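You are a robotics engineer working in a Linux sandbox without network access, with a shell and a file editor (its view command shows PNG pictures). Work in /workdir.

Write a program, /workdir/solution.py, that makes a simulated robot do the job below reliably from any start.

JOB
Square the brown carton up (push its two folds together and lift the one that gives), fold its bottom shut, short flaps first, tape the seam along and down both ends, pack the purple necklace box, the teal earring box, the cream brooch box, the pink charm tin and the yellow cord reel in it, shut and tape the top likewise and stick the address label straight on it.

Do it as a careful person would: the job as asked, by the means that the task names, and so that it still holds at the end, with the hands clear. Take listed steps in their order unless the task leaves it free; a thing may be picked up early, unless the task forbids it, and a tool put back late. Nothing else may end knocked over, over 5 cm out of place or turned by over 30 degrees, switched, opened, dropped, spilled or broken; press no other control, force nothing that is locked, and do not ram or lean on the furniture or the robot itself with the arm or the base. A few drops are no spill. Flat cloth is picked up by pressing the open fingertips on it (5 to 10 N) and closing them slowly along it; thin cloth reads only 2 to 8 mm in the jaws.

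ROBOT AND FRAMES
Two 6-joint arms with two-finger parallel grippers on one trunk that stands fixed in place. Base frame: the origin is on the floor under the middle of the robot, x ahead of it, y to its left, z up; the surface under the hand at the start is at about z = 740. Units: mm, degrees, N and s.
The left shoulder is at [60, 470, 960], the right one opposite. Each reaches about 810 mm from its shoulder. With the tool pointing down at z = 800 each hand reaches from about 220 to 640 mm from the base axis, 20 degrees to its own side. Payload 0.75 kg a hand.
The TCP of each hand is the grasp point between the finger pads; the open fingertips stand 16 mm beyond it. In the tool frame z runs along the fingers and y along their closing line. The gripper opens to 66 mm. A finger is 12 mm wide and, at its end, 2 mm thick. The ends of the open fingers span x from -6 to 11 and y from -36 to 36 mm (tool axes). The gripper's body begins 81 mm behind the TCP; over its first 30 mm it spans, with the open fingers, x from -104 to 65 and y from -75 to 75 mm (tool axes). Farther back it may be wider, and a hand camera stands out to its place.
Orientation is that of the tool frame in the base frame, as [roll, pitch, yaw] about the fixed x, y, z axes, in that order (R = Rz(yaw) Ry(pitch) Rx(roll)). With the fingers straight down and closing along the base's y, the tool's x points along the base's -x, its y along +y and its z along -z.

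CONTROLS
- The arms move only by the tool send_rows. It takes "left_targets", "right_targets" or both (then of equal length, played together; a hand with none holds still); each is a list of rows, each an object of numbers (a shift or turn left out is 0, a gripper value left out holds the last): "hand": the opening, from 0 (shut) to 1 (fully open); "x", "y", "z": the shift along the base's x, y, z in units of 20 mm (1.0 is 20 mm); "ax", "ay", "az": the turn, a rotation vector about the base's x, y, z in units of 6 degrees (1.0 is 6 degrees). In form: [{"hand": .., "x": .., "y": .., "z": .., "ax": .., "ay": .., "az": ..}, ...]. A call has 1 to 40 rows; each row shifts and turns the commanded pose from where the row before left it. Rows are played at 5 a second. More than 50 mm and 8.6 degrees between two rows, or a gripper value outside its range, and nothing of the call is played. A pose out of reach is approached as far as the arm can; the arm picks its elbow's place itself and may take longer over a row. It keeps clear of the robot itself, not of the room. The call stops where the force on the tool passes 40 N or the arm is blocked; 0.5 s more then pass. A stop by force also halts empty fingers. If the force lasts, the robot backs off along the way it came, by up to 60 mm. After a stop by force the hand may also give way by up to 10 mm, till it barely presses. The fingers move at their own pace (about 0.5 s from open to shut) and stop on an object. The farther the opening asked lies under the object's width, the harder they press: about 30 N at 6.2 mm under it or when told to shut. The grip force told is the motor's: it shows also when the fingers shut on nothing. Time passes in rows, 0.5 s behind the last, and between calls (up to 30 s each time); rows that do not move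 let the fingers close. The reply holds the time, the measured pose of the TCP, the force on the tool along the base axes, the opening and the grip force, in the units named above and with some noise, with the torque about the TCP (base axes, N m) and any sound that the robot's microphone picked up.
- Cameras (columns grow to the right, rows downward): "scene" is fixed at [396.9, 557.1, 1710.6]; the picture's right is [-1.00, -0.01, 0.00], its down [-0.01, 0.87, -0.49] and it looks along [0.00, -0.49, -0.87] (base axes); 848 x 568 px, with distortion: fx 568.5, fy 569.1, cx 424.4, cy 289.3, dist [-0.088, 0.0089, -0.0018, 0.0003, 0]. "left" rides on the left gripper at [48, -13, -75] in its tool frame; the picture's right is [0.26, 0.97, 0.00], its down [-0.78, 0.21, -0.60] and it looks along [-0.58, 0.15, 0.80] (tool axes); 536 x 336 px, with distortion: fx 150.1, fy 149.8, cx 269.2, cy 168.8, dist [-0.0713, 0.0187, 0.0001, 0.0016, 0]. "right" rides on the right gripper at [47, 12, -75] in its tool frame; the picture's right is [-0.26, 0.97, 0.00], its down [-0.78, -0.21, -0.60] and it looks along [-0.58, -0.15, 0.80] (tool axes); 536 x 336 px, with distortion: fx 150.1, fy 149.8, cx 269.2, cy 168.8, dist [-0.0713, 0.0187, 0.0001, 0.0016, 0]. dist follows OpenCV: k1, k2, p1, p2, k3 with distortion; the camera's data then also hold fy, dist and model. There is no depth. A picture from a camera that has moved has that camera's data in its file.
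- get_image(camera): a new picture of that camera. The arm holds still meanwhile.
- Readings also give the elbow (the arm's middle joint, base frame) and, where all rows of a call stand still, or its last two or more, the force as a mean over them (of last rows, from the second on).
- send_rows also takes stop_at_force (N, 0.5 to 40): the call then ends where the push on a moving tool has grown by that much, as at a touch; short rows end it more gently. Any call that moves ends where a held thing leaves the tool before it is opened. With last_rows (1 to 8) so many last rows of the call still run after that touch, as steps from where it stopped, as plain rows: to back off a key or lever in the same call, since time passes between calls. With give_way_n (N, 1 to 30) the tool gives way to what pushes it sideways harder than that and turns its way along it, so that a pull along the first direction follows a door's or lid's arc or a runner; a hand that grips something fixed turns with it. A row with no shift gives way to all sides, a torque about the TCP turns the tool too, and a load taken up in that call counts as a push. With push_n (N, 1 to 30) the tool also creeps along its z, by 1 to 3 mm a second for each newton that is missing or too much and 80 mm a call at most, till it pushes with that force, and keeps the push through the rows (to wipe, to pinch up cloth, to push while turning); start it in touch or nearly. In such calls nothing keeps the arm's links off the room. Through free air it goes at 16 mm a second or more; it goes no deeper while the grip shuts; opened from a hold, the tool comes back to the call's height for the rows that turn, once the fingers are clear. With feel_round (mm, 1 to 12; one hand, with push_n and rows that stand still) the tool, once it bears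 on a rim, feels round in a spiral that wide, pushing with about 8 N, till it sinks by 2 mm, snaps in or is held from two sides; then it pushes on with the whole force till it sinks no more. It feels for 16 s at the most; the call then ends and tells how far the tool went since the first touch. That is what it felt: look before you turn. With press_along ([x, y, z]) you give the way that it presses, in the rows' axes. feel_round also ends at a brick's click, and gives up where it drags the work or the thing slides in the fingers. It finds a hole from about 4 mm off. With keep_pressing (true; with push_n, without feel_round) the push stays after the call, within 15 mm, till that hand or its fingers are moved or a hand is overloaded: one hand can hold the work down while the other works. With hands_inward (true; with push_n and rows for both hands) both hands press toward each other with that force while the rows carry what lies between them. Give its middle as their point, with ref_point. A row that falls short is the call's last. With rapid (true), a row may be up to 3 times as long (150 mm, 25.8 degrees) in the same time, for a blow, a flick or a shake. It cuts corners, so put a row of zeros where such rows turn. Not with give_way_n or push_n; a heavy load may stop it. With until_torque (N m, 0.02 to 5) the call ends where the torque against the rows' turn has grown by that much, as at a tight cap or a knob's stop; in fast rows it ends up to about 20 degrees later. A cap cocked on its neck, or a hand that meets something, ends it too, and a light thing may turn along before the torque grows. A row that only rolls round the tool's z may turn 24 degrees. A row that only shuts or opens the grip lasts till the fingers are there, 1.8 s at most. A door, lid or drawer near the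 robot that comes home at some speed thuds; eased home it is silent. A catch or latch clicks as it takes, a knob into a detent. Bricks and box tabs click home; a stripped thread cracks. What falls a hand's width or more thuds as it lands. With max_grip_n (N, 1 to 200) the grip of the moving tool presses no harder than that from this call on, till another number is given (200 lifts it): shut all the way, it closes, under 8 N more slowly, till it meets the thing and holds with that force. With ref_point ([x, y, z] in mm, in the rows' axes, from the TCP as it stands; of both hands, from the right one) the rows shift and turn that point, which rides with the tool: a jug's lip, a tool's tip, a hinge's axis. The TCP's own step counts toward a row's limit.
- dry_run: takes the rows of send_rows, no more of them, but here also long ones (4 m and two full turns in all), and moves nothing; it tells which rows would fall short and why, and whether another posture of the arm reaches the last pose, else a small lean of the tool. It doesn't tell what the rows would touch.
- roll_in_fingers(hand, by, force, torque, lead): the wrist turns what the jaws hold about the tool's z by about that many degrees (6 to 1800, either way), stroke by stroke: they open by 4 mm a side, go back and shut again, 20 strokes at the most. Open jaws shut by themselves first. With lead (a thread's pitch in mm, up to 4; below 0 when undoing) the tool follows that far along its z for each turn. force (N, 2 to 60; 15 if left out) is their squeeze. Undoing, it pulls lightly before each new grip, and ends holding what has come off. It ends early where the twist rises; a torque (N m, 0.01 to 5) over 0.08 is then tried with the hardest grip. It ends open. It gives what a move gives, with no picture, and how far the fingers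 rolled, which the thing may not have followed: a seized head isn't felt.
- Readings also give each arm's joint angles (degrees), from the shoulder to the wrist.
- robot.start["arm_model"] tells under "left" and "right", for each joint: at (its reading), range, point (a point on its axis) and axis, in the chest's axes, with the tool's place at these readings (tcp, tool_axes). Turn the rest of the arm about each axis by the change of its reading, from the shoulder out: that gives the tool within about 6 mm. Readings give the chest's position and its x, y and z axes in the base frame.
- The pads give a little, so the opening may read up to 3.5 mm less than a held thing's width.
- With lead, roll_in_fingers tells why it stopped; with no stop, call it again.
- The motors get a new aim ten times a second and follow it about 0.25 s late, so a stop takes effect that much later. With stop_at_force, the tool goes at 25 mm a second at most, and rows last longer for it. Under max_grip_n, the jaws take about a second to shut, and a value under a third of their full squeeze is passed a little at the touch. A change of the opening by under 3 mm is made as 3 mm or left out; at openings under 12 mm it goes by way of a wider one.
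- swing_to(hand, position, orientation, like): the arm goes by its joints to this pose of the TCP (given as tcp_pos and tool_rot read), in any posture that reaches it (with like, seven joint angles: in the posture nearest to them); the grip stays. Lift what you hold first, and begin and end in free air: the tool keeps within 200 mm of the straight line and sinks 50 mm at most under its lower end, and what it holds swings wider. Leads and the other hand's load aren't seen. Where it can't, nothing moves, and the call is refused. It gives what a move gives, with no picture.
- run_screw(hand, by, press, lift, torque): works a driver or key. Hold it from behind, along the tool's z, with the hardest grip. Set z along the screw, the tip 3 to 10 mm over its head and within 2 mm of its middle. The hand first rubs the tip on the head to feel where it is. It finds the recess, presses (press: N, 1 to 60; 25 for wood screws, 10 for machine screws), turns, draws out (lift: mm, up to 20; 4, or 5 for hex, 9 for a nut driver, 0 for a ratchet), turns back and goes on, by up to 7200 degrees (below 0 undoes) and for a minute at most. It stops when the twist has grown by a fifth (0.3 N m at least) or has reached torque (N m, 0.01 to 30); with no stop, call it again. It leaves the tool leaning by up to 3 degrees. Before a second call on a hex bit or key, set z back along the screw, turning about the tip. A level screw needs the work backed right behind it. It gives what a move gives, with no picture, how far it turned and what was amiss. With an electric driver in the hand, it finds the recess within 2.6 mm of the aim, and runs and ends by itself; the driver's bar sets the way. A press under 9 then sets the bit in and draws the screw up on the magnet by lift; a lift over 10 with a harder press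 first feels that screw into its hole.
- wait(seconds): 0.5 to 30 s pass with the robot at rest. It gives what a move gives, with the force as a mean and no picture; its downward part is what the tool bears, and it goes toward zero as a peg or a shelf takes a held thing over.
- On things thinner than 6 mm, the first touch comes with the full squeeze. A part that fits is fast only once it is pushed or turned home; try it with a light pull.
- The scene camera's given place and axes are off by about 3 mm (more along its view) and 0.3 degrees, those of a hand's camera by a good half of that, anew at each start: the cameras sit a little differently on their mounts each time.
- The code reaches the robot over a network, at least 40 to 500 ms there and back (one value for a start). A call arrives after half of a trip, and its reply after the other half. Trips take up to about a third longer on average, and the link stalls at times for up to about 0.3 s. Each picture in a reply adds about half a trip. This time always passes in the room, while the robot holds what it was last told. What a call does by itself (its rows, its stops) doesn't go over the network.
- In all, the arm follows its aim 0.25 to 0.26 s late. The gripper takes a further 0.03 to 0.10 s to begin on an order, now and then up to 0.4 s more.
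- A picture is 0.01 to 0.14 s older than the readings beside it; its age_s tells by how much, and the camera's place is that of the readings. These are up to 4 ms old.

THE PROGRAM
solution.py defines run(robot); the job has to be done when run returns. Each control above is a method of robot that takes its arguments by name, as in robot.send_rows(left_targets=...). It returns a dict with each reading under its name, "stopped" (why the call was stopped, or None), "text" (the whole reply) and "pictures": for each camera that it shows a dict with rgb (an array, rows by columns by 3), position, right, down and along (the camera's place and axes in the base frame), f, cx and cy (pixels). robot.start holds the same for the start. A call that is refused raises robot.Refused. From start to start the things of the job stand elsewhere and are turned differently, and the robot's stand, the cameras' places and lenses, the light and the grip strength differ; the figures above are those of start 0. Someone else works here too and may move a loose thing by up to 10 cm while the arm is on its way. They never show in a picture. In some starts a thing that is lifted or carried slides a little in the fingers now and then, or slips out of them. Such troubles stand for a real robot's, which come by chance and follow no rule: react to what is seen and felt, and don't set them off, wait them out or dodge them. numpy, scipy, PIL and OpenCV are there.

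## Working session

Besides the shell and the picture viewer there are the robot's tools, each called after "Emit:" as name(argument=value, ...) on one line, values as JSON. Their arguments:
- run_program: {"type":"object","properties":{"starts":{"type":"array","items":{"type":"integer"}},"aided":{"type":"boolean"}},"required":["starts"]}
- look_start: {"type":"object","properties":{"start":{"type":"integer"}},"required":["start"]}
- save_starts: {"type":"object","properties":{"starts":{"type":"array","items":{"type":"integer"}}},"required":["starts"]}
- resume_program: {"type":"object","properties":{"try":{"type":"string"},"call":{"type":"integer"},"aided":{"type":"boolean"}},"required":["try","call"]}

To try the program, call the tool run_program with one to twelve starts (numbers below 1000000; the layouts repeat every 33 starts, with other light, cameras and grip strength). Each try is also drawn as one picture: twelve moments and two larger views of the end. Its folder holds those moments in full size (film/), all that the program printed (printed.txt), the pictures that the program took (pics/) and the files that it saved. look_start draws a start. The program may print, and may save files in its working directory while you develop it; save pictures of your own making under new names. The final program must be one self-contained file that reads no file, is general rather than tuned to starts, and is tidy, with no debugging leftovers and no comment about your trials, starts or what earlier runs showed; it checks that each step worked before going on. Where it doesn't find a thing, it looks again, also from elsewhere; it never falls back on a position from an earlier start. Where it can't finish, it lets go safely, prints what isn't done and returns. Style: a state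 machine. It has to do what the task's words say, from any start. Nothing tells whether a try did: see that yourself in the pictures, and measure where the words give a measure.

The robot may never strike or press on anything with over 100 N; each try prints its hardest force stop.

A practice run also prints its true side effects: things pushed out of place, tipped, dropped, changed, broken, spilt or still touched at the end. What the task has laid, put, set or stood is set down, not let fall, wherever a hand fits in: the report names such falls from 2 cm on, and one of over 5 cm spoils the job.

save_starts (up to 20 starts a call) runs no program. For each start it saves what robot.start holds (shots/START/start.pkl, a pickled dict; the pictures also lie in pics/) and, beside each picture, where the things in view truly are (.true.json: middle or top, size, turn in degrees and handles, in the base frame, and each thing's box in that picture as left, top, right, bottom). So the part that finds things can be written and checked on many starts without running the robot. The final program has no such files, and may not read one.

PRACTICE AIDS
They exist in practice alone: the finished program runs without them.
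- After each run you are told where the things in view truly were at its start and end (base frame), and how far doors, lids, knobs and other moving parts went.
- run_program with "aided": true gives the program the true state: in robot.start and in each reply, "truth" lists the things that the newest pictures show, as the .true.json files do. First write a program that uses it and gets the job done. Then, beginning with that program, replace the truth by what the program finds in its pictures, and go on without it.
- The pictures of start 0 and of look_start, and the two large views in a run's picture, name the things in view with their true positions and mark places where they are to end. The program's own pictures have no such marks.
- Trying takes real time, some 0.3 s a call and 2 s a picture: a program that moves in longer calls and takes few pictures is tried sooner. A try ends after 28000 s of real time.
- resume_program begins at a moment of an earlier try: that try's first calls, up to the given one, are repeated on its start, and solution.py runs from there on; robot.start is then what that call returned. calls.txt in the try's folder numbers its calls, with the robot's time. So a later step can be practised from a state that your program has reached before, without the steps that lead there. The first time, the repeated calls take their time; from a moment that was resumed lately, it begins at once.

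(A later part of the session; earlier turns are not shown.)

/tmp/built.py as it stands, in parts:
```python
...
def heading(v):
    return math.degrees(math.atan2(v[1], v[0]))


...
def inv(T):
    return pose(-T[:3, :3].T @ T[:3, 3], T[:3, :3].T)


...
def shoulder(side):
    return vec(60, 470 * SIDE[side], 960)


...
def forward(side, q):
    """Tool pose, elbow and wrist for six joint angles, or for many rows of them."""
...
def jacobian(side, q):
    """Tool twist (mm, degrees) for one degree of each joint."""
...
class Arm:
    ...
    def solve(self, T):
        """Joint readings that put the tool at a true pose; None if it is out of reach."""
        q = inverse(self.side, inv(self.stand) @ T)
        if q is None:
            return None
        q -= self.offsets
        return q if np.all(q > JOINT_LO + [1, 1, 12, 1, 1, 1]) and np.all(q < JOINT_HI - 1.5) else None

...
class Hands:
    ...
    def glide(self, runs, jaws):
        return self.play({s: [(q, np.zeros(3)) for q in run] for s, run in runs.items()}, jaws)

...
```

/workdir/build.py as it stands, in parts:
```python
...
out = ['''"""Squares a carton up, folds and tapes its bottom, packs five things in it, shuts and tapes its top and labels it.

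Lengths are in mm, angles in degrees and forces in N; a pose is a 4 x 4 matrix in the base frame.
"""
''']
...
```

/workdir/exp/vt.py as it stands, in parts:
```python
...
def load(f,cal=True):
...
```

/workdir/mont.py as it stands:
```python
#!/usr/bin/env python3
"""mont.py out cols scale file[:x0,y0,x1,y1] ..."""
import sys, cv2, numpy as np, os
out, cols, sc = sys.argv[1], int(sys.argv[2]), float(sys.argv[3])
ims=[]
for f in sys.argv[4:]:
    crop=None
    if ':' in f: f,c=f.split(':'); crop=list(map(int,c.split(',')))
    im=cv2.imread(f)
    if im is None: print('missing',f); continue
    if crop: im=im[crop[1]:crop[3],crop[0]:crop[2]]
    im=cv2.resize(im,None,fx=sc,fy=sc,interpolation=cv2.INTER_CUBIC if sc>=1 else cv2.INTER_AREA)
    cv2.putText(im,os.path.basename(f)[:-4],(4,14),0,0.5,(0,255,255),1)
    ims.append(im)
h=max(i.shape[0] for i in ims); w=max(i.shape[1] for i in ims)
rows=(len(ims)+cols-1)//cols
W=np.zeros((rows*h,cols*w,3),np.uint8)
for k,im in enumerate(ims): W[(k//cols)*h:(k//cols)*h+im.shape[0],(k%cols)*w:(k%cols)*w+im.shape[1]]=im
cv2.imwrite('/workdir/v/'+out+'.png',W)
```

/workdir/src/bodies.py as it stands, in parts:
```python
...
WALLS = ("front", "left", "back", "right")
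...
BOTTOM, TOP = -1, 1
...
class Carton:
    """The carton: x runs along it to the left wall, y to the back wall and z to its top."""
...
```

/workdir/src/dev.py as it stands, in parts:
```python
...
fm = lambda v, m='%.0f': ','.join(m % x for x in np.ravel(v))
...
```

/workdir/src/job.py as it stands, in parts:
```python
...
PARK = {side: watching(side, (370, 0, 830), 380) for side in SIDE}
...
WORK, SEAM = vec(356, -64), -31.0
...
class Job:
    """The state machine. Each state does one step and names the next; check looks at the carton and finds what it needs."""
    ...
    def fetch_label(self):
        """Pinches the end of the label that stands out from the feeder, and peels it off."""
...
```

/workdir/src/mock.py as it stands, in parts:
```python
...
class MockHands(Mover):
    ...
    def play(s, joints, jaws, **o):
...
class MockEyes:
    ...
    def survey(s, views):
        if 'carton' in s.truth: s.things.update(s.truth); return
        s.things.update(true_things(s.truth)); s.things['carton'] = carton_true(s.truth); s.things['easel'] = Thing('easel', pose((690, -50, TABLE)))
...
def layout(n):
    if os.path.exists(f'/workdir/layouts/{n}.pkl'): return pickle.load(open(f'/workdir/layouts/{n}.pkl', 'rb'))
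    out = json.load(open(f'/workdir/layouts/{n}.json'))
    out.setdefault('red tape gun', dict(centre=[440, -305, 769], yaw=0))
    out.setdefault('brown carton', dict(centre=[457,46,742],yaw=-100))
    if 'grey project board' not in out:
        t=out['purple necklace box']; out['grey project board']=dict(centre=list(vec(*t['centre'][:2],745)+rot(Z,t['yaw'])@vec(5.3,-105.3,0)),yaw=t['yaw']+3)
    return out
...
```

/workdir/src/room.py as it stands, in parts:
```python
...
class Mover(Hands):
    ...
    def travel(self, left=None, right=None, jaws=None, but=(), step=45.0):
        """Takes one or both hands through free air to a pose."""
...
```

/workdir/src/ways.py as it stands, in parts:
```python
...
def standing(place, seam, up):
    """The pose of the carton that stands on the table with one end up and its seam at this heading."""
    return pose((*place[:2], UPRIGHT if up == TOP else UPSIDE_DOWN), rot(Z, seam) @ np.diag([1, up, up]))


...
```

View /workdir/v/m.png

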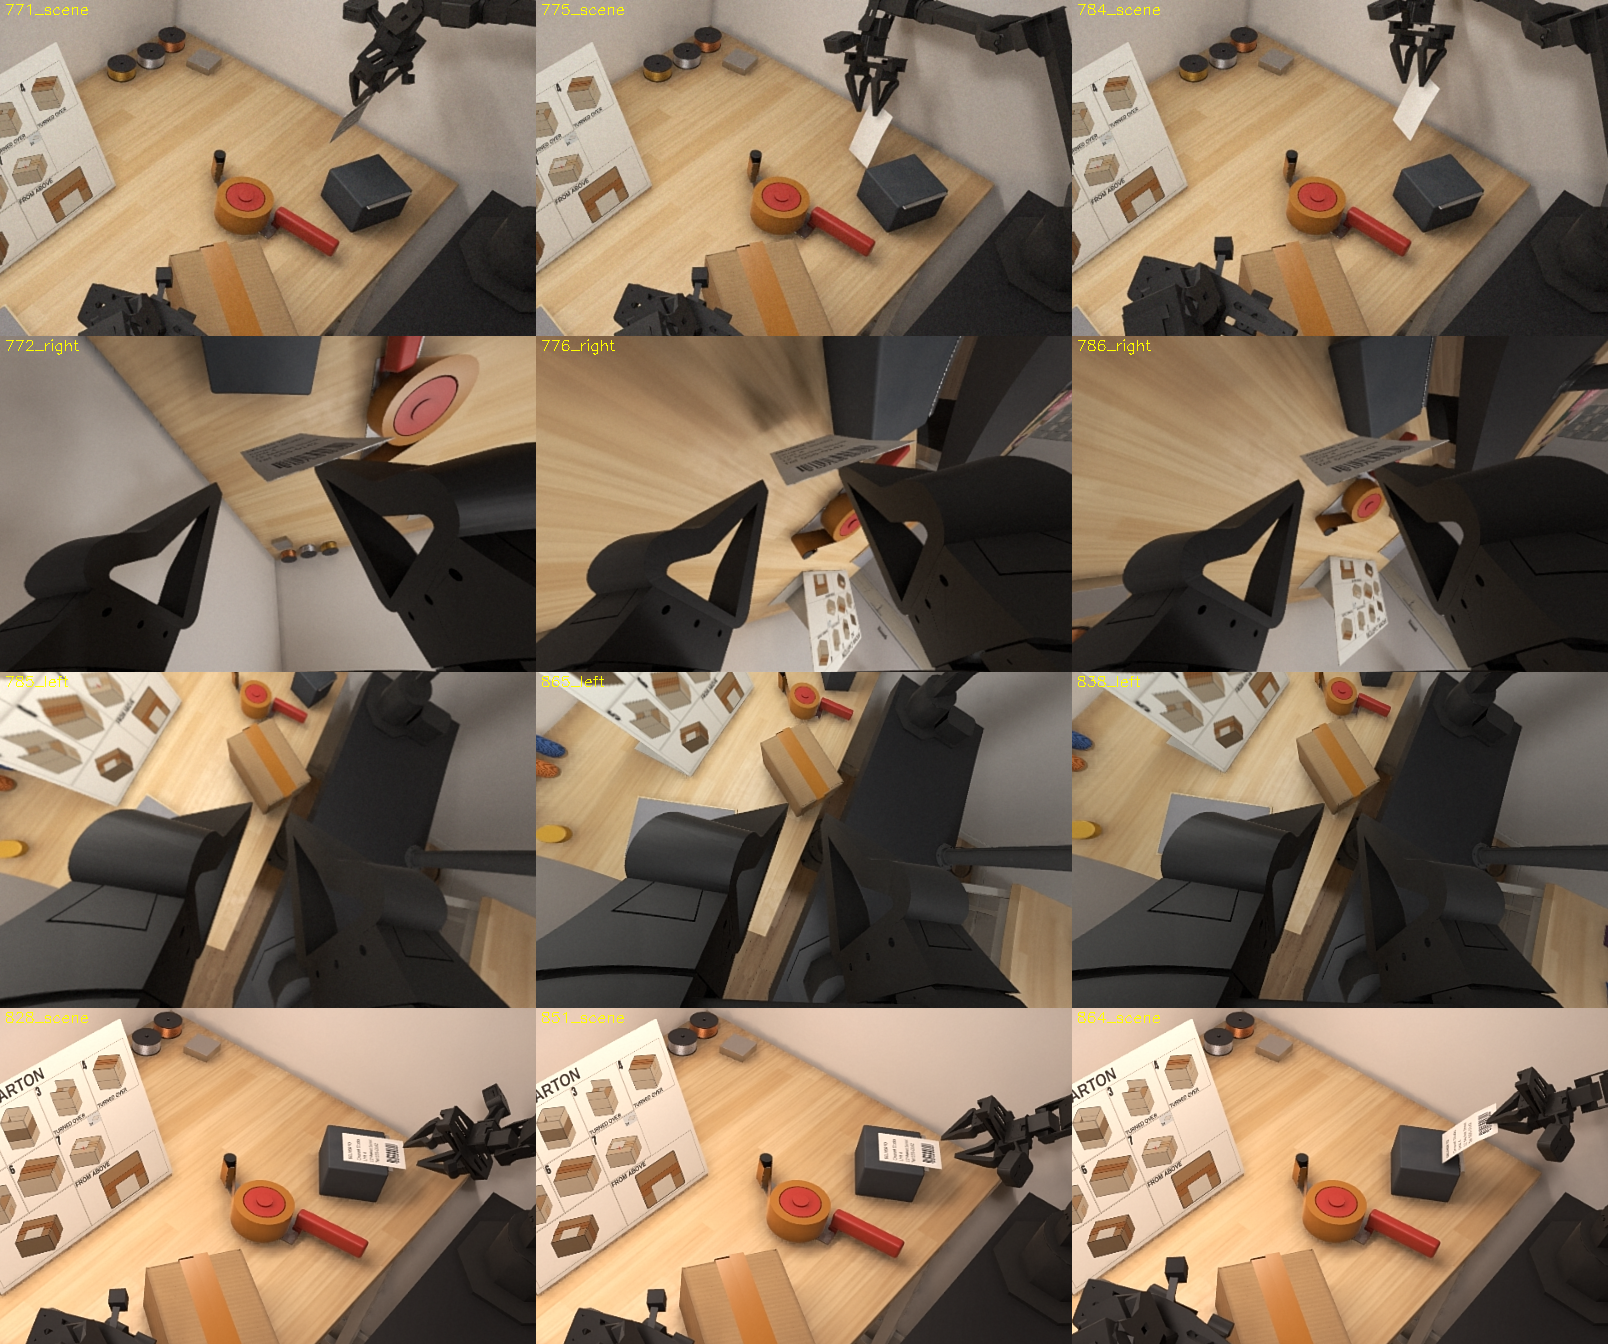

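```bash
cd /workdir; cat src/room.py; grep -n "def scooping" -B12 -A40 src/ways.py
```

```text
from arms import *

# ---------------------------------------------------------------- room

PLATFORM = block((-500, 180), (-600, 600), (600, 833), name="platform")
LEVER = vec(8, 7, 6, 2.5, 3.5, 1.5)        # about how many mm of the hand's way one degree of each joint makes
ROAMING = np.array([[-110, -70, 25, -165, 10, -168], [110, 68, 165, 165, 118, 168]], float)
REACH = 590.0
GIRTH = np.r_[85, np.full(12, 40)]          # the radius of the arm at its elbow, and elsewhere


def other(side):
    return "left" if side == "right" else "right"


def body(arm, q=None, loaded=True):
    """An arm with what it holds, as boxes."""
    q = arm.aimed if q is None else q
    _, elbow, wrist = forward(arm.side, q + arm.offsets)
    parts = PALM + finger_boxes(arm.opening) + [part.moved(arm.hold) for part in (arm.load.parts if arm.load and loaded else ())]
    T = arm.true(q)
    return [part.moved(T, "hand") for part in parts] + [beam(shoulder(arm.side), elbow, 100), beam(elbow, wrist, 70)]


def off_line(P, a, b):
    """How far points (rows, points, 3) lie from one line piece for each row."""
    a, d = a[:, None], (b - a)[:, None]
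    s = np.clip(((P - a) * d).sum(-1) / (d * d).sum(-1), 0, 1)
    return np.linalg.norm(P - a - s[..., None] * d, axis=-1).min(1)


class Room:
    """What stands where, and how the arms get past it."""

    def __init__(self, arms):
        self.arm = arms
        self.things = {}

    def boxes(self, but=()):
        held = [arm.load for arm in self.arm.values()]
        out = [PLATFORM] + [box for thing in self.things.values() if not any(thing is load for load in held) for box in thing.boxes()]
        return [box for box in out if not any(word in box.name for word in but)]

    def clearance(self, side, Q, boxes, opening=None, most=60.0):
        """For rows of joint readings, how near the arm comes to some boxes, and the hand to its own arm."""
        arm = self.arm[side]
        T, elbow, wrist = forward(side, np.atleast_2d(Q) + arm.offsets)
        local = [fingers(arm.opening if opening is None else opening), PALM_POINTS]
        local = np.vstack(local + [apply(arm.hold, part.frame()) for part in (arm.load.parts if arm.load else ())])
        P = apply(arm.stand, local @ T[:, :3, :3].transpose(0, 2, 1) + T[:, None, :3, 3])
        middle = P.mean(1)
        radius = np.linalg.norm(local - local.mean(0), axis=1).max()
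        limbs = np.concatenate([np.linspace(elbow, wrist, 9, axis=1), np.linspace(shoulder(side), elbow, 7, axis=1)[:, 3:]], 1)
        outer = P[:, local[:, 2] > -150]
        base = np.tile(shoulder(side), (len(T), 1))
        out = np.minimum.reduce([np.full(len(T), most), 2 * (off_line(outer, elbow, wrist) - 25),
                                 off_line(outer, base, elbow) - 50, off_line(P, base, base - Z * 120) - 75])
        for box in boxes:
            near = box.distance(middle) < radius + out
            if near.any():
                out[near] = np.minimum(out[near], box.distance(P[near]).min(1))
            out = np.minimum(out, (box.distance(limbs) - (GIRTH if box.name != "hand" else 40)).min(1))
        return out

    def ease(self, side, Q):
        """How far, in about mm, joint readings are from the ends of the arm's range."""
        Q = np.atleast_2d(Q)
        reach = np.linalg.norm(forward(side, Q + self.arm[side].offsets)[2] - shoulder(side), axis=1)
        return min((REACH - reach.max()) / 2, (JOINT_HI - 3 - Q).min(), (Q - JOINT_LO - 3).min(), Q[:, 4].min() - 8)

    def rate(self, ways, but=(), opening=None, boxes=None):
        """The least room that one or both hands have along lists of poses; very low if they cannot follow them."""
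        runs = {side: [self.arm[side].solve(T) for T in way] for side, way in ways.items()}
        if any(q is None for run in runs.values() for q in run):
            return -1000.0
        runs = {side: np.array(run) for side, run in runs.items()}
        if any(np.abs(np.diff(run, axis=0)).max(initial=0) > 150 for run in runs.values()):
            return -500.0
        boxes = self.boxes(but) if boxes is None else boxes
        least = min(min(self.ease(side, run), self.clearance(side, run, boxes, opening).min()) for side, run in runs.items())
        if len(runs) == 2:
            for left, right in zip(runs["left"], runs["right"]):
                least = min(least, self.clearance("left", left, body(self.arm["right"], right), opening)[0] / 2)
        return least

    def ways_out(self, side, q):
        """Joint readings a little way back, up and to the arm's own side."""
        arm = self.arm[side]
        T = arm.true(q)
        ways = (-T[:3, 2], Z, unit(Z - T[:3, 2] + 1e-6), unit(Z + Y * SIDE[side]), Y * SIDE[side])
        out = [arm.solve(shifted(T, way * by)) for way in ways for by in (40, 90)]
        return [far for far in out if far is not None and np.abs(far - q).max() < 60]

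    def route(self, side, goal, boxes):
        """Joint readings that lead to a goal past some boxes, as wide of them as can be."""
        for margin, attempts in ((22, 150), (15, 400), (8, 800)):
            if path := self.search(side, goal, boxes, float(margin), attempts):
                return path
        raise Trouble(f"the {side} arm finds no clear way")

    def search(self, side, goal, boxes, margin, attempts):
        start = self.arm[side].aimed
        ends = np.array([start, goal])
        room = self.clearance(side, ends, boxes) - 2

        def clear(a, b):
            Q = np.linspace(a, b, 2 + int(np.linalg.norm((b - a) * LEVER) / 16))
            need = np.minimum(margin, (room + 0.12 * np.linalg.norm((Q[:, None] - ends) * LEVER, axis=2)).min(1))
            return all(np.all(self.clearance(side, Q[k::4], boxes, most=margin) >= need[k::4]) for k in (1, 3, 0, 2) if k < len(Q))

        if clear(start, goal):
            return [goal]
        rng = np.random.default_rng(1)
        trees = [[[q]] + [[q, out] for out in self.ways_out(side, q) if clear(q, out)] for q in ends]
        for attempt in range(attempts):
            grown, met = trees[attempt % 2], trees[1 - attempt % 2]
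            spread = 100 + min(2 * attempt, 300)
            middle = start + rng.random() * (goal - start) if rng.random() < 0.6 else grown[rng.integers(len(grown))][-1]
            aimed = middle + rng.normal(size=6) * spread / LEVER / 1.5 - vec(0, 8, 0, 0, 0, 0)
            aimed = np.clip(aimed, *ROAMING)
            branch = min(grown, key=lambda path: np.linalg.norm((path[-1] - aimed) * LEVER))
            q = branch[-1] + (aimed - branch[-1]) * min(1, rng.choice((220, 120, 50)) / (np.linalg.norm((aimed - branch[-1]) * LEVER) + 1e-6))
            if self.ease(side, q) < 0 or not clear(branch[-1], q):
                continue
            grown.append(branch + [q])
            link = min(met, key=lambda path: np.linalg.norm((path[-1] - q) * LEVER))
            if clear(q, link[-1]):
                path = grown[-1] + link[::-1]
                return self.shorten(path[::-1] if attempt % 2 else path, clear)[1:]
        return None

    @staticmethod
    def shorten(path, clear):
        out, i = path[:1], 0
        while i < len(path) - 1:
            i = next(k for k in range(len(path) - 1, i, -1) if k == i + 1 or clear(path[i], path[k]))
            out.append(path[i])
        for share in (0.5, 0.5, 0.3):
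            for k in range(1, len(out) - 1):
                q = out[k] + share * ((out[k - 1] + out[k + 1]) / 2 - out[k])
                if clear(out[k - 1], q) and clear(q, out[k + 1]):
                    out[k] = q
        return out

    def inset(self, name, P):
        """How far points lie inside the rim of the table or the board, as seen from above."""
        top = self.things[name].boxes()[0]
        return (top.half[:2] - np.abs(apply(inv(top.T), P)[:, :2])).min(1)

    def ground(self, box):
        """The height of what a box would stand on there; None if it would lie over a rim."""
        on_board, on_table = (self.inset(name, box.frame()) > 5 for name in ("board", "table"))
        return TABLE + 2 * SHAPES["board"][0].half[2] if on_board.all() else TABLE if on_table.all() and not on_board.any() else None

    def space(self, boxes, but=()):
        """How near some boxes come to the loose things in the room."""
        P = np.vstack([box.frame() for box in boxes])
        return min(box.distance(P).min() for box in self.boxes(("table",) + tuple(but)))


class Mover(Hands):
    """Hands that know the room."""

    def __init__(self, robot):
        super().__init__(robot)
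        self.room = Room(self.arm)

    def travel(self, left=None, right=None, jaws=None, but=(), step=45.0):
        """Takes one or both hands through free air to a pose."""
        goals = {side: self.arm[side].solve(T) for side, T in (("left", left), ("right", right)) if T is not None}
        if any(q is None for q in goals.values()):
            raise Trouble("a hand cannot reach its place")
        for side, opening in (jaws or {}).items():
            self.arm[side].opening = opening
        room, boxes = self.room, self.room.boxes(but)
        for _ in range(3):
            order = sorted(goals, key=lambda s: -room.clearance(s, goals[s], body(self.arm[other(s)]))[0])
            routes, at = {}, {side: arm.aimed for side, arm in self.arm.items()}
            for side in order:
                routes[side] = room.route(side, goals[side], boxes + body(self.arm[other(side)], at[other(side)]))
                at[side] = goals[side]
            runs = self.spread(routes, step)
            together = len(runs) == 2 and all(room.clearance("left", a, body(self.arm["right"], b))[0] > 45
                                              for a, b in zip(runs["left"], runs["right"]))
            batches = [runs] if together else [self.spread({side: routes[side]}, step) for side in order]
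            if not any(self.glide(batch, {s: o for s, o in (jaws or {}).items() if s in batch}) for batch in batches):
                break
        else:
            raise Trouble("an arm is stopped on its way")
        for side in goals:
            if self.arm[side].lost or gap(self.arm[side].at, self.arm[side].goal)[0] > 12:
                T = self.arm[side].goal
                self.arm[side].resync()
                self.free(**{side: T})
133-        if room > top:
134-            top, winner = room, choice
135-        if room >= enough:
136-            break
137-    return winner, top
138-
139-
140-def pinch(slant, sign):
141-    """The fingertips on the free end of the flat label, in its frame; they come at it aslant."""
142-    return fingertips(PINCH - Y * 0.4 * slant, rot(Z, slant) @ aim(X, x=Y * sign))
143-
144-
145:def scooping(pitch, slant, sign, bend, out=0.0):
146-    """The open hand with its lower finger under the label's free end, which it has bent up so far."""
147-    end = vec(-19, 0, 0) - rot(Y, bend) @ X * 38
148-    return pose(end, rot(Y, pitch)) @ shifted(pinch(slant, sign), (51 + 6 * bend / pitch, 0, SCOOP / 2 - out))
149-
150-
151-def laying(angle):
152-    """The label's pinched end, seen at this angle from where its other end is to lie."""
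153-    return place(PINCH, vec(57, 0, 3) + rot(Y, angle) @ (PINCH - X * 57), rot(Y, 40))
154-
155-
156-def dab(along, up, toward, lean, sign):
157-    """The open fingertips over the label's middle line, in its frame."""
158-    way = rot(Z, toward) @ X
159-    return fingertips((along, 0, up), aim(leaning(way, lean), x=way * sign))
160-
161-
162-def gaze(side, p, lean, toward, roll):
163-    """A pose to look from, given for the left hand and mirrored for the right."""
164-    way = rot(Z, toward * SIDE[side]) @ X
165-    return pose(np.multiply(p, [1, SIDE[side], 1]), rot(np.cross(way, Z), lean) @ rot(Z, roll * SIDE[side]) @ aim(-Z, x=X))
166-
167-
168-def watching(side, target, distance=350.0):
169-    """A hand that looks down at a point from its own side."""
170-    return place(Z * distance, target, aim(vec(0.2, -0.87 * SIDE[side], -1), x=Z))
```

```bash
cd /workdir; cat exp/u6.py; cat src/mock.py; sed -n 95,174p src/geom.py
```

```text
from vt import *
import mock as M
for n in eval(sys.argv[1]):
    hands = M.MockHands(pickle.load(open(f'/workdir/shots/{n}/start.pkl', 'rb'))); j = Job(hands, M.MockEyes(hands, M.layout(n))); out=[]; j.note=lambda *a: out.extend(map(txt,a))
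    j.things.update(M.layout(n)) if 'carton' in M.layout(n) else j.eyes.survey(0)
    j.things['carton']=Carton(standing(WORK+(2,7),SEAM-1,TOP),88,{(e,w):90 for e in (TOP,BOTTOM) for w in WALLS}); hands.travel=lambda left=None,right=None,**k: hands.glide({s:[hands.arm[s].solve(T)] for s,T in (('left',left),('right',right)) if T is not None},{})
    hands.travel(**PARK)
    j.fetch_label(); j.lay_label(); j.pin_label(); j.smooth_label(); print(n,*out)
"""A kinematic stand-in for the robot, to check reach and clearance offline."""
from dev import *
class MockHands(Mover):
    n = 0; rows = 0
    def __init__(s, start):
        s.robot = None; s.reply = dict(start, text=''); s.arm = {side: Arm(side, start) for side in SIDE}; s.room = Room(s.arm); s.worst = {}; s.heard = collections.Counter()
    def play(s, joints, jaws, **o):
        for side, v in jaws.items(): s.arm[side].opening = v
        s.n += 1; s.rows += len(next(iter(joints.values()))) + 3
        for side, run in joints.items():
            a = s.arm[side]; Q = np.array([q for q, p in run])
            s.keep('ease ' + side[0], s.room.ease(side, Q))
            s.keep('jump ' + side[0], 40 - np.abs(np.diff(np.vstack([a.aimed, Q]), axis=0)).max())
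            names = {}
            for b in s.room.boxes(('carton', 'table')): names.setdefault(b.name, []).append(b)
            s.keep('self ' + side[0], s.room.clearance(side, Q, []).min())
            for n, bs in names.items(): s.keep(n + ' ' + side[0], s.room.clearance(side, Q, bs, most=20).min() if s.room.clearance(side, Q, [], most=20).min() >= 20 else 99)
            o = other(side); Qo = [q for q, p in joints[o]] if o in joints else [s.arm[o].aimed] * len(Q)
            s.keep('arms', min(s.room.clearance(side, Q[i], body(s.arm[o], Qo[i]))[0] for i in range(0, len(Q), 2)))
        for side, run in joints.items():
            a = s.arm[side]; a.aimed = run[-1][0].copy(); a.q = a.aimed.copy(); a.raw = forward(side, a.q)[0]; a.push = run[-1][1]
            a.jaws = a.opening; a.force = 0 * Z; a.lost = False
        s.heard.update(rip=3, snap=1)
    def touch(s, way, most, left=None, right=None, **o): return s.move(left=left, right=right) or True
    def keep(s, k, v): s.worst[k] = min(s.worst.get(k, 99), v)
    def show(s, *a, **k): pass
class MockEyes:
    def __init__(s, hands, truth): s.hands = hands; s.things = hands.room.things; s.truth = truth
    def look(s, *a): return [0]
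    def survey(s, views):
        if 'carton' in s.truth: s.things.update(s.truth); return
        s.things.update(true_things(s.truth)); s.things['carton'] = carton_true(s.truth); s.things['easel'] = Thing('easel', pose((690, -50, TABLE)))
    def carton(s, *a, **k): return s.things['carton']
    def thing(s, *a): return True
    def held(s, *a, **k): return True
    def tape_on(s, *a): return True
    def hanging(s, *a): return None
    def coloured(s, *a): return 0
    def label_on(s, v, T): return T
Job.seize = lambda s, w, *sides, **o: s.hands.grip(**{h: w for h in sides})
def layout(n):
    if os.path.exists(f'/workdir/layouts/{n}.pkl'): return pickle.load(open(f'/workdir/layouts/{n}.pkl', 'rb'))
    out = json.load(open(f'/workdir/layouts/{n}.json'))
    out.setdefault('red tape gun', dict(centre=[440, -305, 769], yaw=0))
    out.setdefault('brown carton', dict(centre=[457,46,742],yaw=-100))
    if 'grey project board' not in out:
        t=out['purple necklace box']; out['grey project board']=dict(centre=list(vec(*t['centre'][:2],745)+rot(Z,t['yaw'])@vec(5.3,-105.3,0)),yaw=t['yaw']+3)
    return out
def mock(n, until=('finish',), verbose=True, limit=8):
    hands = MockHands(pickle.load(open(f'/workdir/shots/{n}/start.pkl', 'rb'))); job = Job(hands, MockEyes(hands, layout(n))); job.note = (lambda *a: print('     ', *map(txt, a))) if 'NOTE' in os.environ else lambda *a: None
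    seen = collections.Counter()
    while job.state and job.state not in until:
        hands.worst = {}; st = job.state; t = time.time(); r0 = hands.rows
        job.stage = st, len(job.taped), len(job.packed); job.tries[job.stage] += 1
        try: job.state = getattr(job, st)()
        except Trouble as e: print(n, st, 'TROUBLE', e); break
        seen[st] += 1
        if st != 'check' and seen[st] > 9: print(n, st, 'LOOP'); break
        bad = {k: round(v) for k, v in hands.worst.items() if v < (limit if k[:4] != 'ease' else 2) and not ('goods' in st and k[:-2] in GOODS and v > -11) and k[:-2] not in dict(fetch_gun=['gun'], fetch_label=['label', 'feeder']).get(st, ())}
        if verbose or bad: print(n, st, bad, '%.1fs cpu, %.0f s' % (time.time() - t, (hands.rows - r0) / 5) if verbose else '')
    return job
if __name__ == '__main__':
    for n in eval(sys.argv[1]): mock(n, sys.argv[2].split(',') if len(sys.argv) > 2 else ('finish',), len(sys.argv) > 3)
    return pose(np.asarray(p, float) - R @ np.asarray(local, float), R)


def gap(A, B):
    """Distance and angle between two poses."""
    return np.linalg.norm(B[:3, 3] - A[:3, 3]), np.linalg.norm(to_rotvec(B[:3, :3] @ A[:3, :3].T))


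def blend(A, B, s):
    R = from_rotvec(s * to_rotvec(B[:3, :3] @ A[:3, :3].T)) @ A[:3, :3]
    return pose(A[:3, 3] + s * (B[:3, 3] - A[:3, 3]), R)


# ---------------------------------------------------------------- arm kinematics

SIDE = {"left": 1.0, "right": -1.0}
JOINT_LO = vec(-175, -104, 2, -175, -105, -175)
JOINT_HI = vec(175, 70, 178, 175, 126, 175)
UPPER, FORE, HAND = math.hypot(60, 300), 300.0, 200.0
UPPER_LEAN = math.degrees(math.atan2(60, 300))
TOOL_AT_ZERO = np.array([[0, 0, 1], [0, 1, 0], [-1, 0, 0]], float)


def shoulder(side):
    return vec(60, 470 * SIDE[side], 960)


def turns(axis, deg):
    """Rotation matrices about x, y or z (0, 1, 2) for an array of angles."""
    a = np.radians(deg)
    i, j = (axis + 1) % 3, (axis + 2) % 3
    R = np.zeros(np.shape(a) + (3, 3))
    R[..., axis, axis] = 1
    R[..., i, i] = R[..., j, j] = np.cos(a)
    R[..., j, i] = np.sin(a)
    R[..., i, j] = -R[..., j, i]
    return R


def forward(side, q):
    """Tool pose, elbow and wrist for six joint angles, or for many rows of them."""
    m = -SIDE[side]
    R = turns(2, m * q[..., 0]) @ turns(1, q[..., 1])
    elbow = shoulder(side) + R @ vec(60, 0, 300)
    R = R @ turns(1, q[..., 2] - 90)
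    wrist = elbow + FORE * R[..., 0]
    R = R @ turns(0, m * q[..., 3]) @ turns(1, q[..., 4]) @ turns(0, m * q[..., 5])
    T = np.zeros(q.shape[:-1] + (4, 4))
    T[..., :3, :3], T[..., :3, 3], T[..., 3, 3] = R @ TOOL_AT_ZERO, wrist + HAND * R[..., 0], 1
    return T, elbow, wrist


def inverse(side, T):
    """Joint angles for a tool pose, with the elbow up and the wrist bent forward; None if out of reach."""
    m = -SIDE[side]
    w = T[:3, 3] - HAND * T[:3, 2] - shoulder(side)
    d = np.linalg.norm(w)
    if not 60 < d < UPPER + FORE:
        return None
    yaw = heading(w)
    lift = math.degrees(math.acos((UPPER ** 2 + d * d - FORE ** 2) / (2 * UPPER * d)))
    inner = math.degrees(math.acos((UPPER ** 2 + FORE ** 2 - d * d) / (2 * UPPER * FORE)))
    q1 = 90 - math.degrees(math.asin(w[2] / d)) - lift - UPPER_LEAN
    q2 = 180 - inner + UPPER_LEAN
    M = (rot(Z, yaw) @ rot(Y, q1 + q2 - 90)).T @ T[:3, :3] @ TOOL_AT_ZERO.T
    b = math.degrees(math.acos(np.clip(M[0, 0], -1, 1)))
    a = math.degrees(math.atan2(M[1, 0], -M[2, 0]))
    c = math.degrees(math.atan2(M[0, 1], M[0, 2]))
    return vec(m * yaw, q1, q2, m * a, b, m * c)


def jacobian(side, q):
    """Tool twist (mm, degrees) for one degree of each joint."""
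    m = -SIDE[side]
    T, elbow, wrist = forward(side, q)
    pitch = rot(Z, m * q[0]) @ Y
    fore = unit(wrist - elbow)
    axes = [m * Z, pitch, pitch, m * fore, rot(fore, m * q[3]) @ pitch, m * T[:3, 2]]
    points = [shoulder(side), shoulder(side), elbow, wrist, wrist, wrist]
    return np.array([np.r_[np.radians(np.cross(a, T[:3, 3] - p)), a] for a, p in zip(axes, points)]).T
```

```bash
cd /workdir/exp; cat > u7.py <<'E'
from vt import *
import mock as M
for n in eval(sys.argv[1]):
    hands = M.MockHands(pickle.load(open(f'/workdir/shots/{n}/start.pkl', 'rb'))); j = Job(hands, M.MockEyes(hands, M.layout(n))); out=[]; j.note=lambda *a: out.extend(map(txt,a))
    j.things.update(M.layout(n)) if 'carton' in M.layout(n) else j.eyes.survey(0)
    j.things['carton']=Carton(standing(WORK+(2,7),SEAM-1,TOP),88,{(e,w):90 for e in (TOP,BOTTOM) for w in WALLS}); hands.travel=lambda left=None,right=None,**k: hands.glide({s:[hands.arm[s].solve(T)] for s,T in (('left',left),('right',right)) if T is not None},{})
    hands.travel(**PARK); Q=[]; play=hands.play
    def p(joints,jaws,**o):
        if 'right' in joints: Q.append([q for q,_ in joints['right']])
        return play(joints,jaws,**o)
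    hands.play=p
    j.fetch_label()
    def rad(q): return np.linalg.norm((forward('right',q)[2]-shoulder('right'))[:2])
    def gain(q):
        J=jacobian('right',q); J[:3]=np.degrees(J[:3])/1000; return np.linalg.norm(np.linalg.inv(J.T)[:3],axis=0)
    L=j.things['label'].T
    print(n,fm(L[:2,3]),'%.0f'%heading(L[:3,0]),*out,'rad',[round(min(map(rad,q))) for q in Q],'gain',fm(np.max([gain(q) for r in Q[1:] for q in r],0)),'q',fm(Q[-1][-1]))
E
python3 u7.py "range(33)"
```

```text
0 410,-450 -3 chose 0 26.2 rad [289, 219, 220, 222, 228, 229, 229, 223] gain 5,5,4,6,3,7 q 35,-8,143,-69,51,8
1 361,-463 -22 chose 0 31.3 rad [240, 253, 249, 246, 247, 247, 247, 244] gain 4,4,4,4,3,5 q 42,-5,140,-55,68,17
2 340,-496 -2 chose 12 11.3 rad [220, 140, 141, 144, 149, 151, 151, 144] gain 7,7,3,10,5,10 q 32,-27,156,-60,51,-7
3 371,-423 -29 chose 0 44.1 rad [254, 318, 312, 305, 306, 306, 306, 304] gain 3,4,4,3,3,4 q 45,4,128,-49,76,20
4 404,-507 -0 chose 0 16.1 rad [285, 168, 171, 177, 187, 188, 188, 181] gain 6,6,4,9,4,9 q 20,-16,151,-77,39,2
5 340,-512 25 chose 45 9.9 rad [222, 176, 178, 181, 188, 190, 190, 186] gain 6,5,4,10,5,12 q -30,-25,144,31,48,16
6 319,-459 -6 chose 26 6.2 rad [199, 226, 220, 214, 215, 217, 217, 213] gain 5,5,4,5,4,5 q 48,-12,145,-49,71,2
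7 369,-467 -14 chose 0 26.1 rad [248, 222, 221, 221, 222, 222, 222, 218] gain 5,5,4,6,4,6 q 40,-9,144,-61,62,13
8 458,-461 14 chose 0 18.9 rad [337, 190, 196, 205, 218, 219, 219, 211] gain 5,5,4,10,3,10 q 17,-10,145,-88,27,-0
9 426,-488 35 chose 4 16.6 rad [305, 170, 175, 184, 196, 197, 197, 193] gain 6,6,4,12,4,12 q -20,-16,148,76,25,155
10 362,-458 0 chose 0 15.8 rad [242, 166, 167, 169, 174, 174, 174, 168] gain 6,6,3,8,4,8 q 40,-19,153,-68,53,7
11 455,-428 0 chose 0 33.1 rad [336, 252, 254, 259, 266, 267, 267, 260] gain 4,4,4,6,3,6 q 32,-2,136,-71,47,4
12 380,-429 -22 chose 0 38.8 rad [262, 289, 285, 281, 282, 282, 282, 279] gain 4,4,4,4,3,4 q 44,1,133,-54,70,17
13 387,-562 34 chose 0 10.4 rad [279, 138, 144, 152, 164, 165, 165, 162] gain 7,7,3,12,5,12 q -37,-21,155,85,28,137
14 400,-431 8 chose 0 18.6 rad [281, 180, 183, 187, 195, 196, 196, 189] gain 6,6,4,8,4,8 q 36,-14,149,-74,44,4
15 402,-442 14 chose 0 13.2 rad [282, 153, 157, 164, 175, 176, 176, 168] gain 7,7,3,10,4,10 q 29,-19,153,-80,35,0
16 338,-469 -19 chose 0 15.7 rad [217, 220, 216, 212, 213, 213, 213, 210] gain 5,5,4,5,4,6 q 45,-11,146,-56,67,18
17 414,-481 -30 chose 0 43.6 rad [293, 310, 307, 304, 305, 305, 305, 302] gain 3,4,4,3,3,4 q 32,4,128,-56,68,14
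18 331,-412 9 chose 36 8.5 rad [216, 190, 190, 190, 193, 197, 197, 191] gain 5,5,4,7,4,8 q 45,-21,145,-44,58,-22
19 332,-467 -22 chose 0 15.7 rad [212, 231, 226, 222, 222, 223, 223, 220] gain 5,5,4,5,4,5 q 46,-9,144,-53,70,19
20 391,-486 26 chose 8 6.5 rad [271, 176, 179, 184, 193, 193, 193, 189] gain 6,6,4,9,4,9 q -30,-18,148,65,41,166
21 356,-457 -0 chose 0 14.7 rad [236, 165, 166, 167, 171, 172, 172, 166] gain 6,6,3,8,4,8 q 42,-19,154,-66,54,8
22 350,-484 -13 chose 0 19.7 rad [229, 193, 192, 192, 193, 193, 193, 189] gain 5,5,4,7,4,7 q 39,-15,150,-61,61,13
23 357,-461 -0 chose 0 15.0 rad [236, 162, 163, 164, 169, 170, 170, 164] gain 6,6,3,8,4,8 q 40,-20,154,-67,53,8
24 419,-526 -30 chose 0 25.6 rad [303, 287, 286, 286, 288, 288, 288, 284] gain 4,4,4,4,3,5 q 24,2,131,-60,62,11
25 367,-470 -19 chose 0 28.9 rad [246, 239, 236, 235, 235, 236, 236, 232] gain 4,5,4,5,3,6 q 40,-7,142,-58,65,15
26 417,-502 -10 chose 0 25.9 rad [298, 217, 219, 222, 229, 230, 230, 223] gain 5,5,4,6,3,7 q 25,-8,143,-71,49,6
27 406,-546 5 chose 0 10.6 rad [293, 139, 145, 154, 169, 170, 170, 162] gain 7,7,3,14,5,14 q 4,-20,154,-89,24,-2
28 478,-481 23 chose 2 20.7 rad [358, 196, 202, 212, 227, 228, 228, 220] gain 5,5,4,9,4,9 q 14,-6,144,-104,29,8
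29 410,-459 -14 chose 0 33.8 rad [290, 257, 257, 258, 260, 261, 261, 256] gain 4,4,4,5,3,5 q 35,-3,137,-63,59,11
30 360,-411 -27 chose 0 42.4 rad [245, 311, 305, 298, 298, 298, 298, 296] gain 3,4,4,3,3,4 q 49,3,129,-48,76,21
31 327,-456 10 chose 40 7.9 rad [207, 121, 124, 130, 139, 144, 144, 136] gain 8,7,4,21,6,21 q 22,-35,152,-31,42,-55
32 372,-398 -2 chose 0 27.2 rad [260, 230, 230, 230, 231, 232, 232, 227] gain 4,5,4,5,3,6 q 50,-8,143,-62,60,13
```

```bash
cd /workdir; sed -n 700,732p runs/116_start85/calls.txt; tail -5 runs/116_start85/calls.txt; grep -h -B1 -A6 "fetch_label" runs/108_start33/log.txt | head -30; P=runs/116_start85/pics; python3 mont.py m 3 1 $P/{738,742,755}_scene.png:312,0,848,336 $P/{739,743,757}_right.png
```

```text
700 1364.7 s send_rows
701 1370.2 s send_rows
702 1371.3 s wait
703 1371.4 s get_image
704 1371.5 s get_image
705 1371.7 s get_image
706 1376.3 s send_rows
707 1377.4 s wait
708 1377.5 s get_image
709 1377.7 s get_image
710 1381.6 s send_rows
711 1382.7 s wait
712 1382.7 s get_image
713 1382.9 s get_image
714 1384.3 s send_rows
715 1386.1 s send_rows
716 1389.7 s send_rows
717 1392.2 s send_rows
718 1393.6 s send_rows
719 1395.0 s send_rows
720 1396.8 s send_rows
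721 1398.6 s send_rows
722 1400.4 s send_rows
723 1402.2 s send_rows
724 1403.2 s wait
725 1403.3 s get_image
726 1403.5 s get_image
727 1403.6 s get_image
728 1414.0 s send_rows
729 1415.0 s send_rows
730 1416.0 s send_rows
731 1417.0 s wait
732 1417.1 s get_image
905 1681.8 s wait
906 1681.9 s get_image
907 1682.0 s get_image
908 1682.2 s get_image
909 1683.7 s send_rows
    [731] tape 6.4,5.9,5.8,6.0,5.7,5.6,5.6,5.1,5.0,4.8,4.9
[732] t=1520 fetch_label
    [736] chose 0 26.2
[749] t=1553 lay_label
    [749] 0.0,26.0 21.7
    [758] hanging -0.2,1.6,-0.7 0.34
    [765] hanging 0.3,-1.9,0.1 0.45
[766] t=1580 pin_label
```

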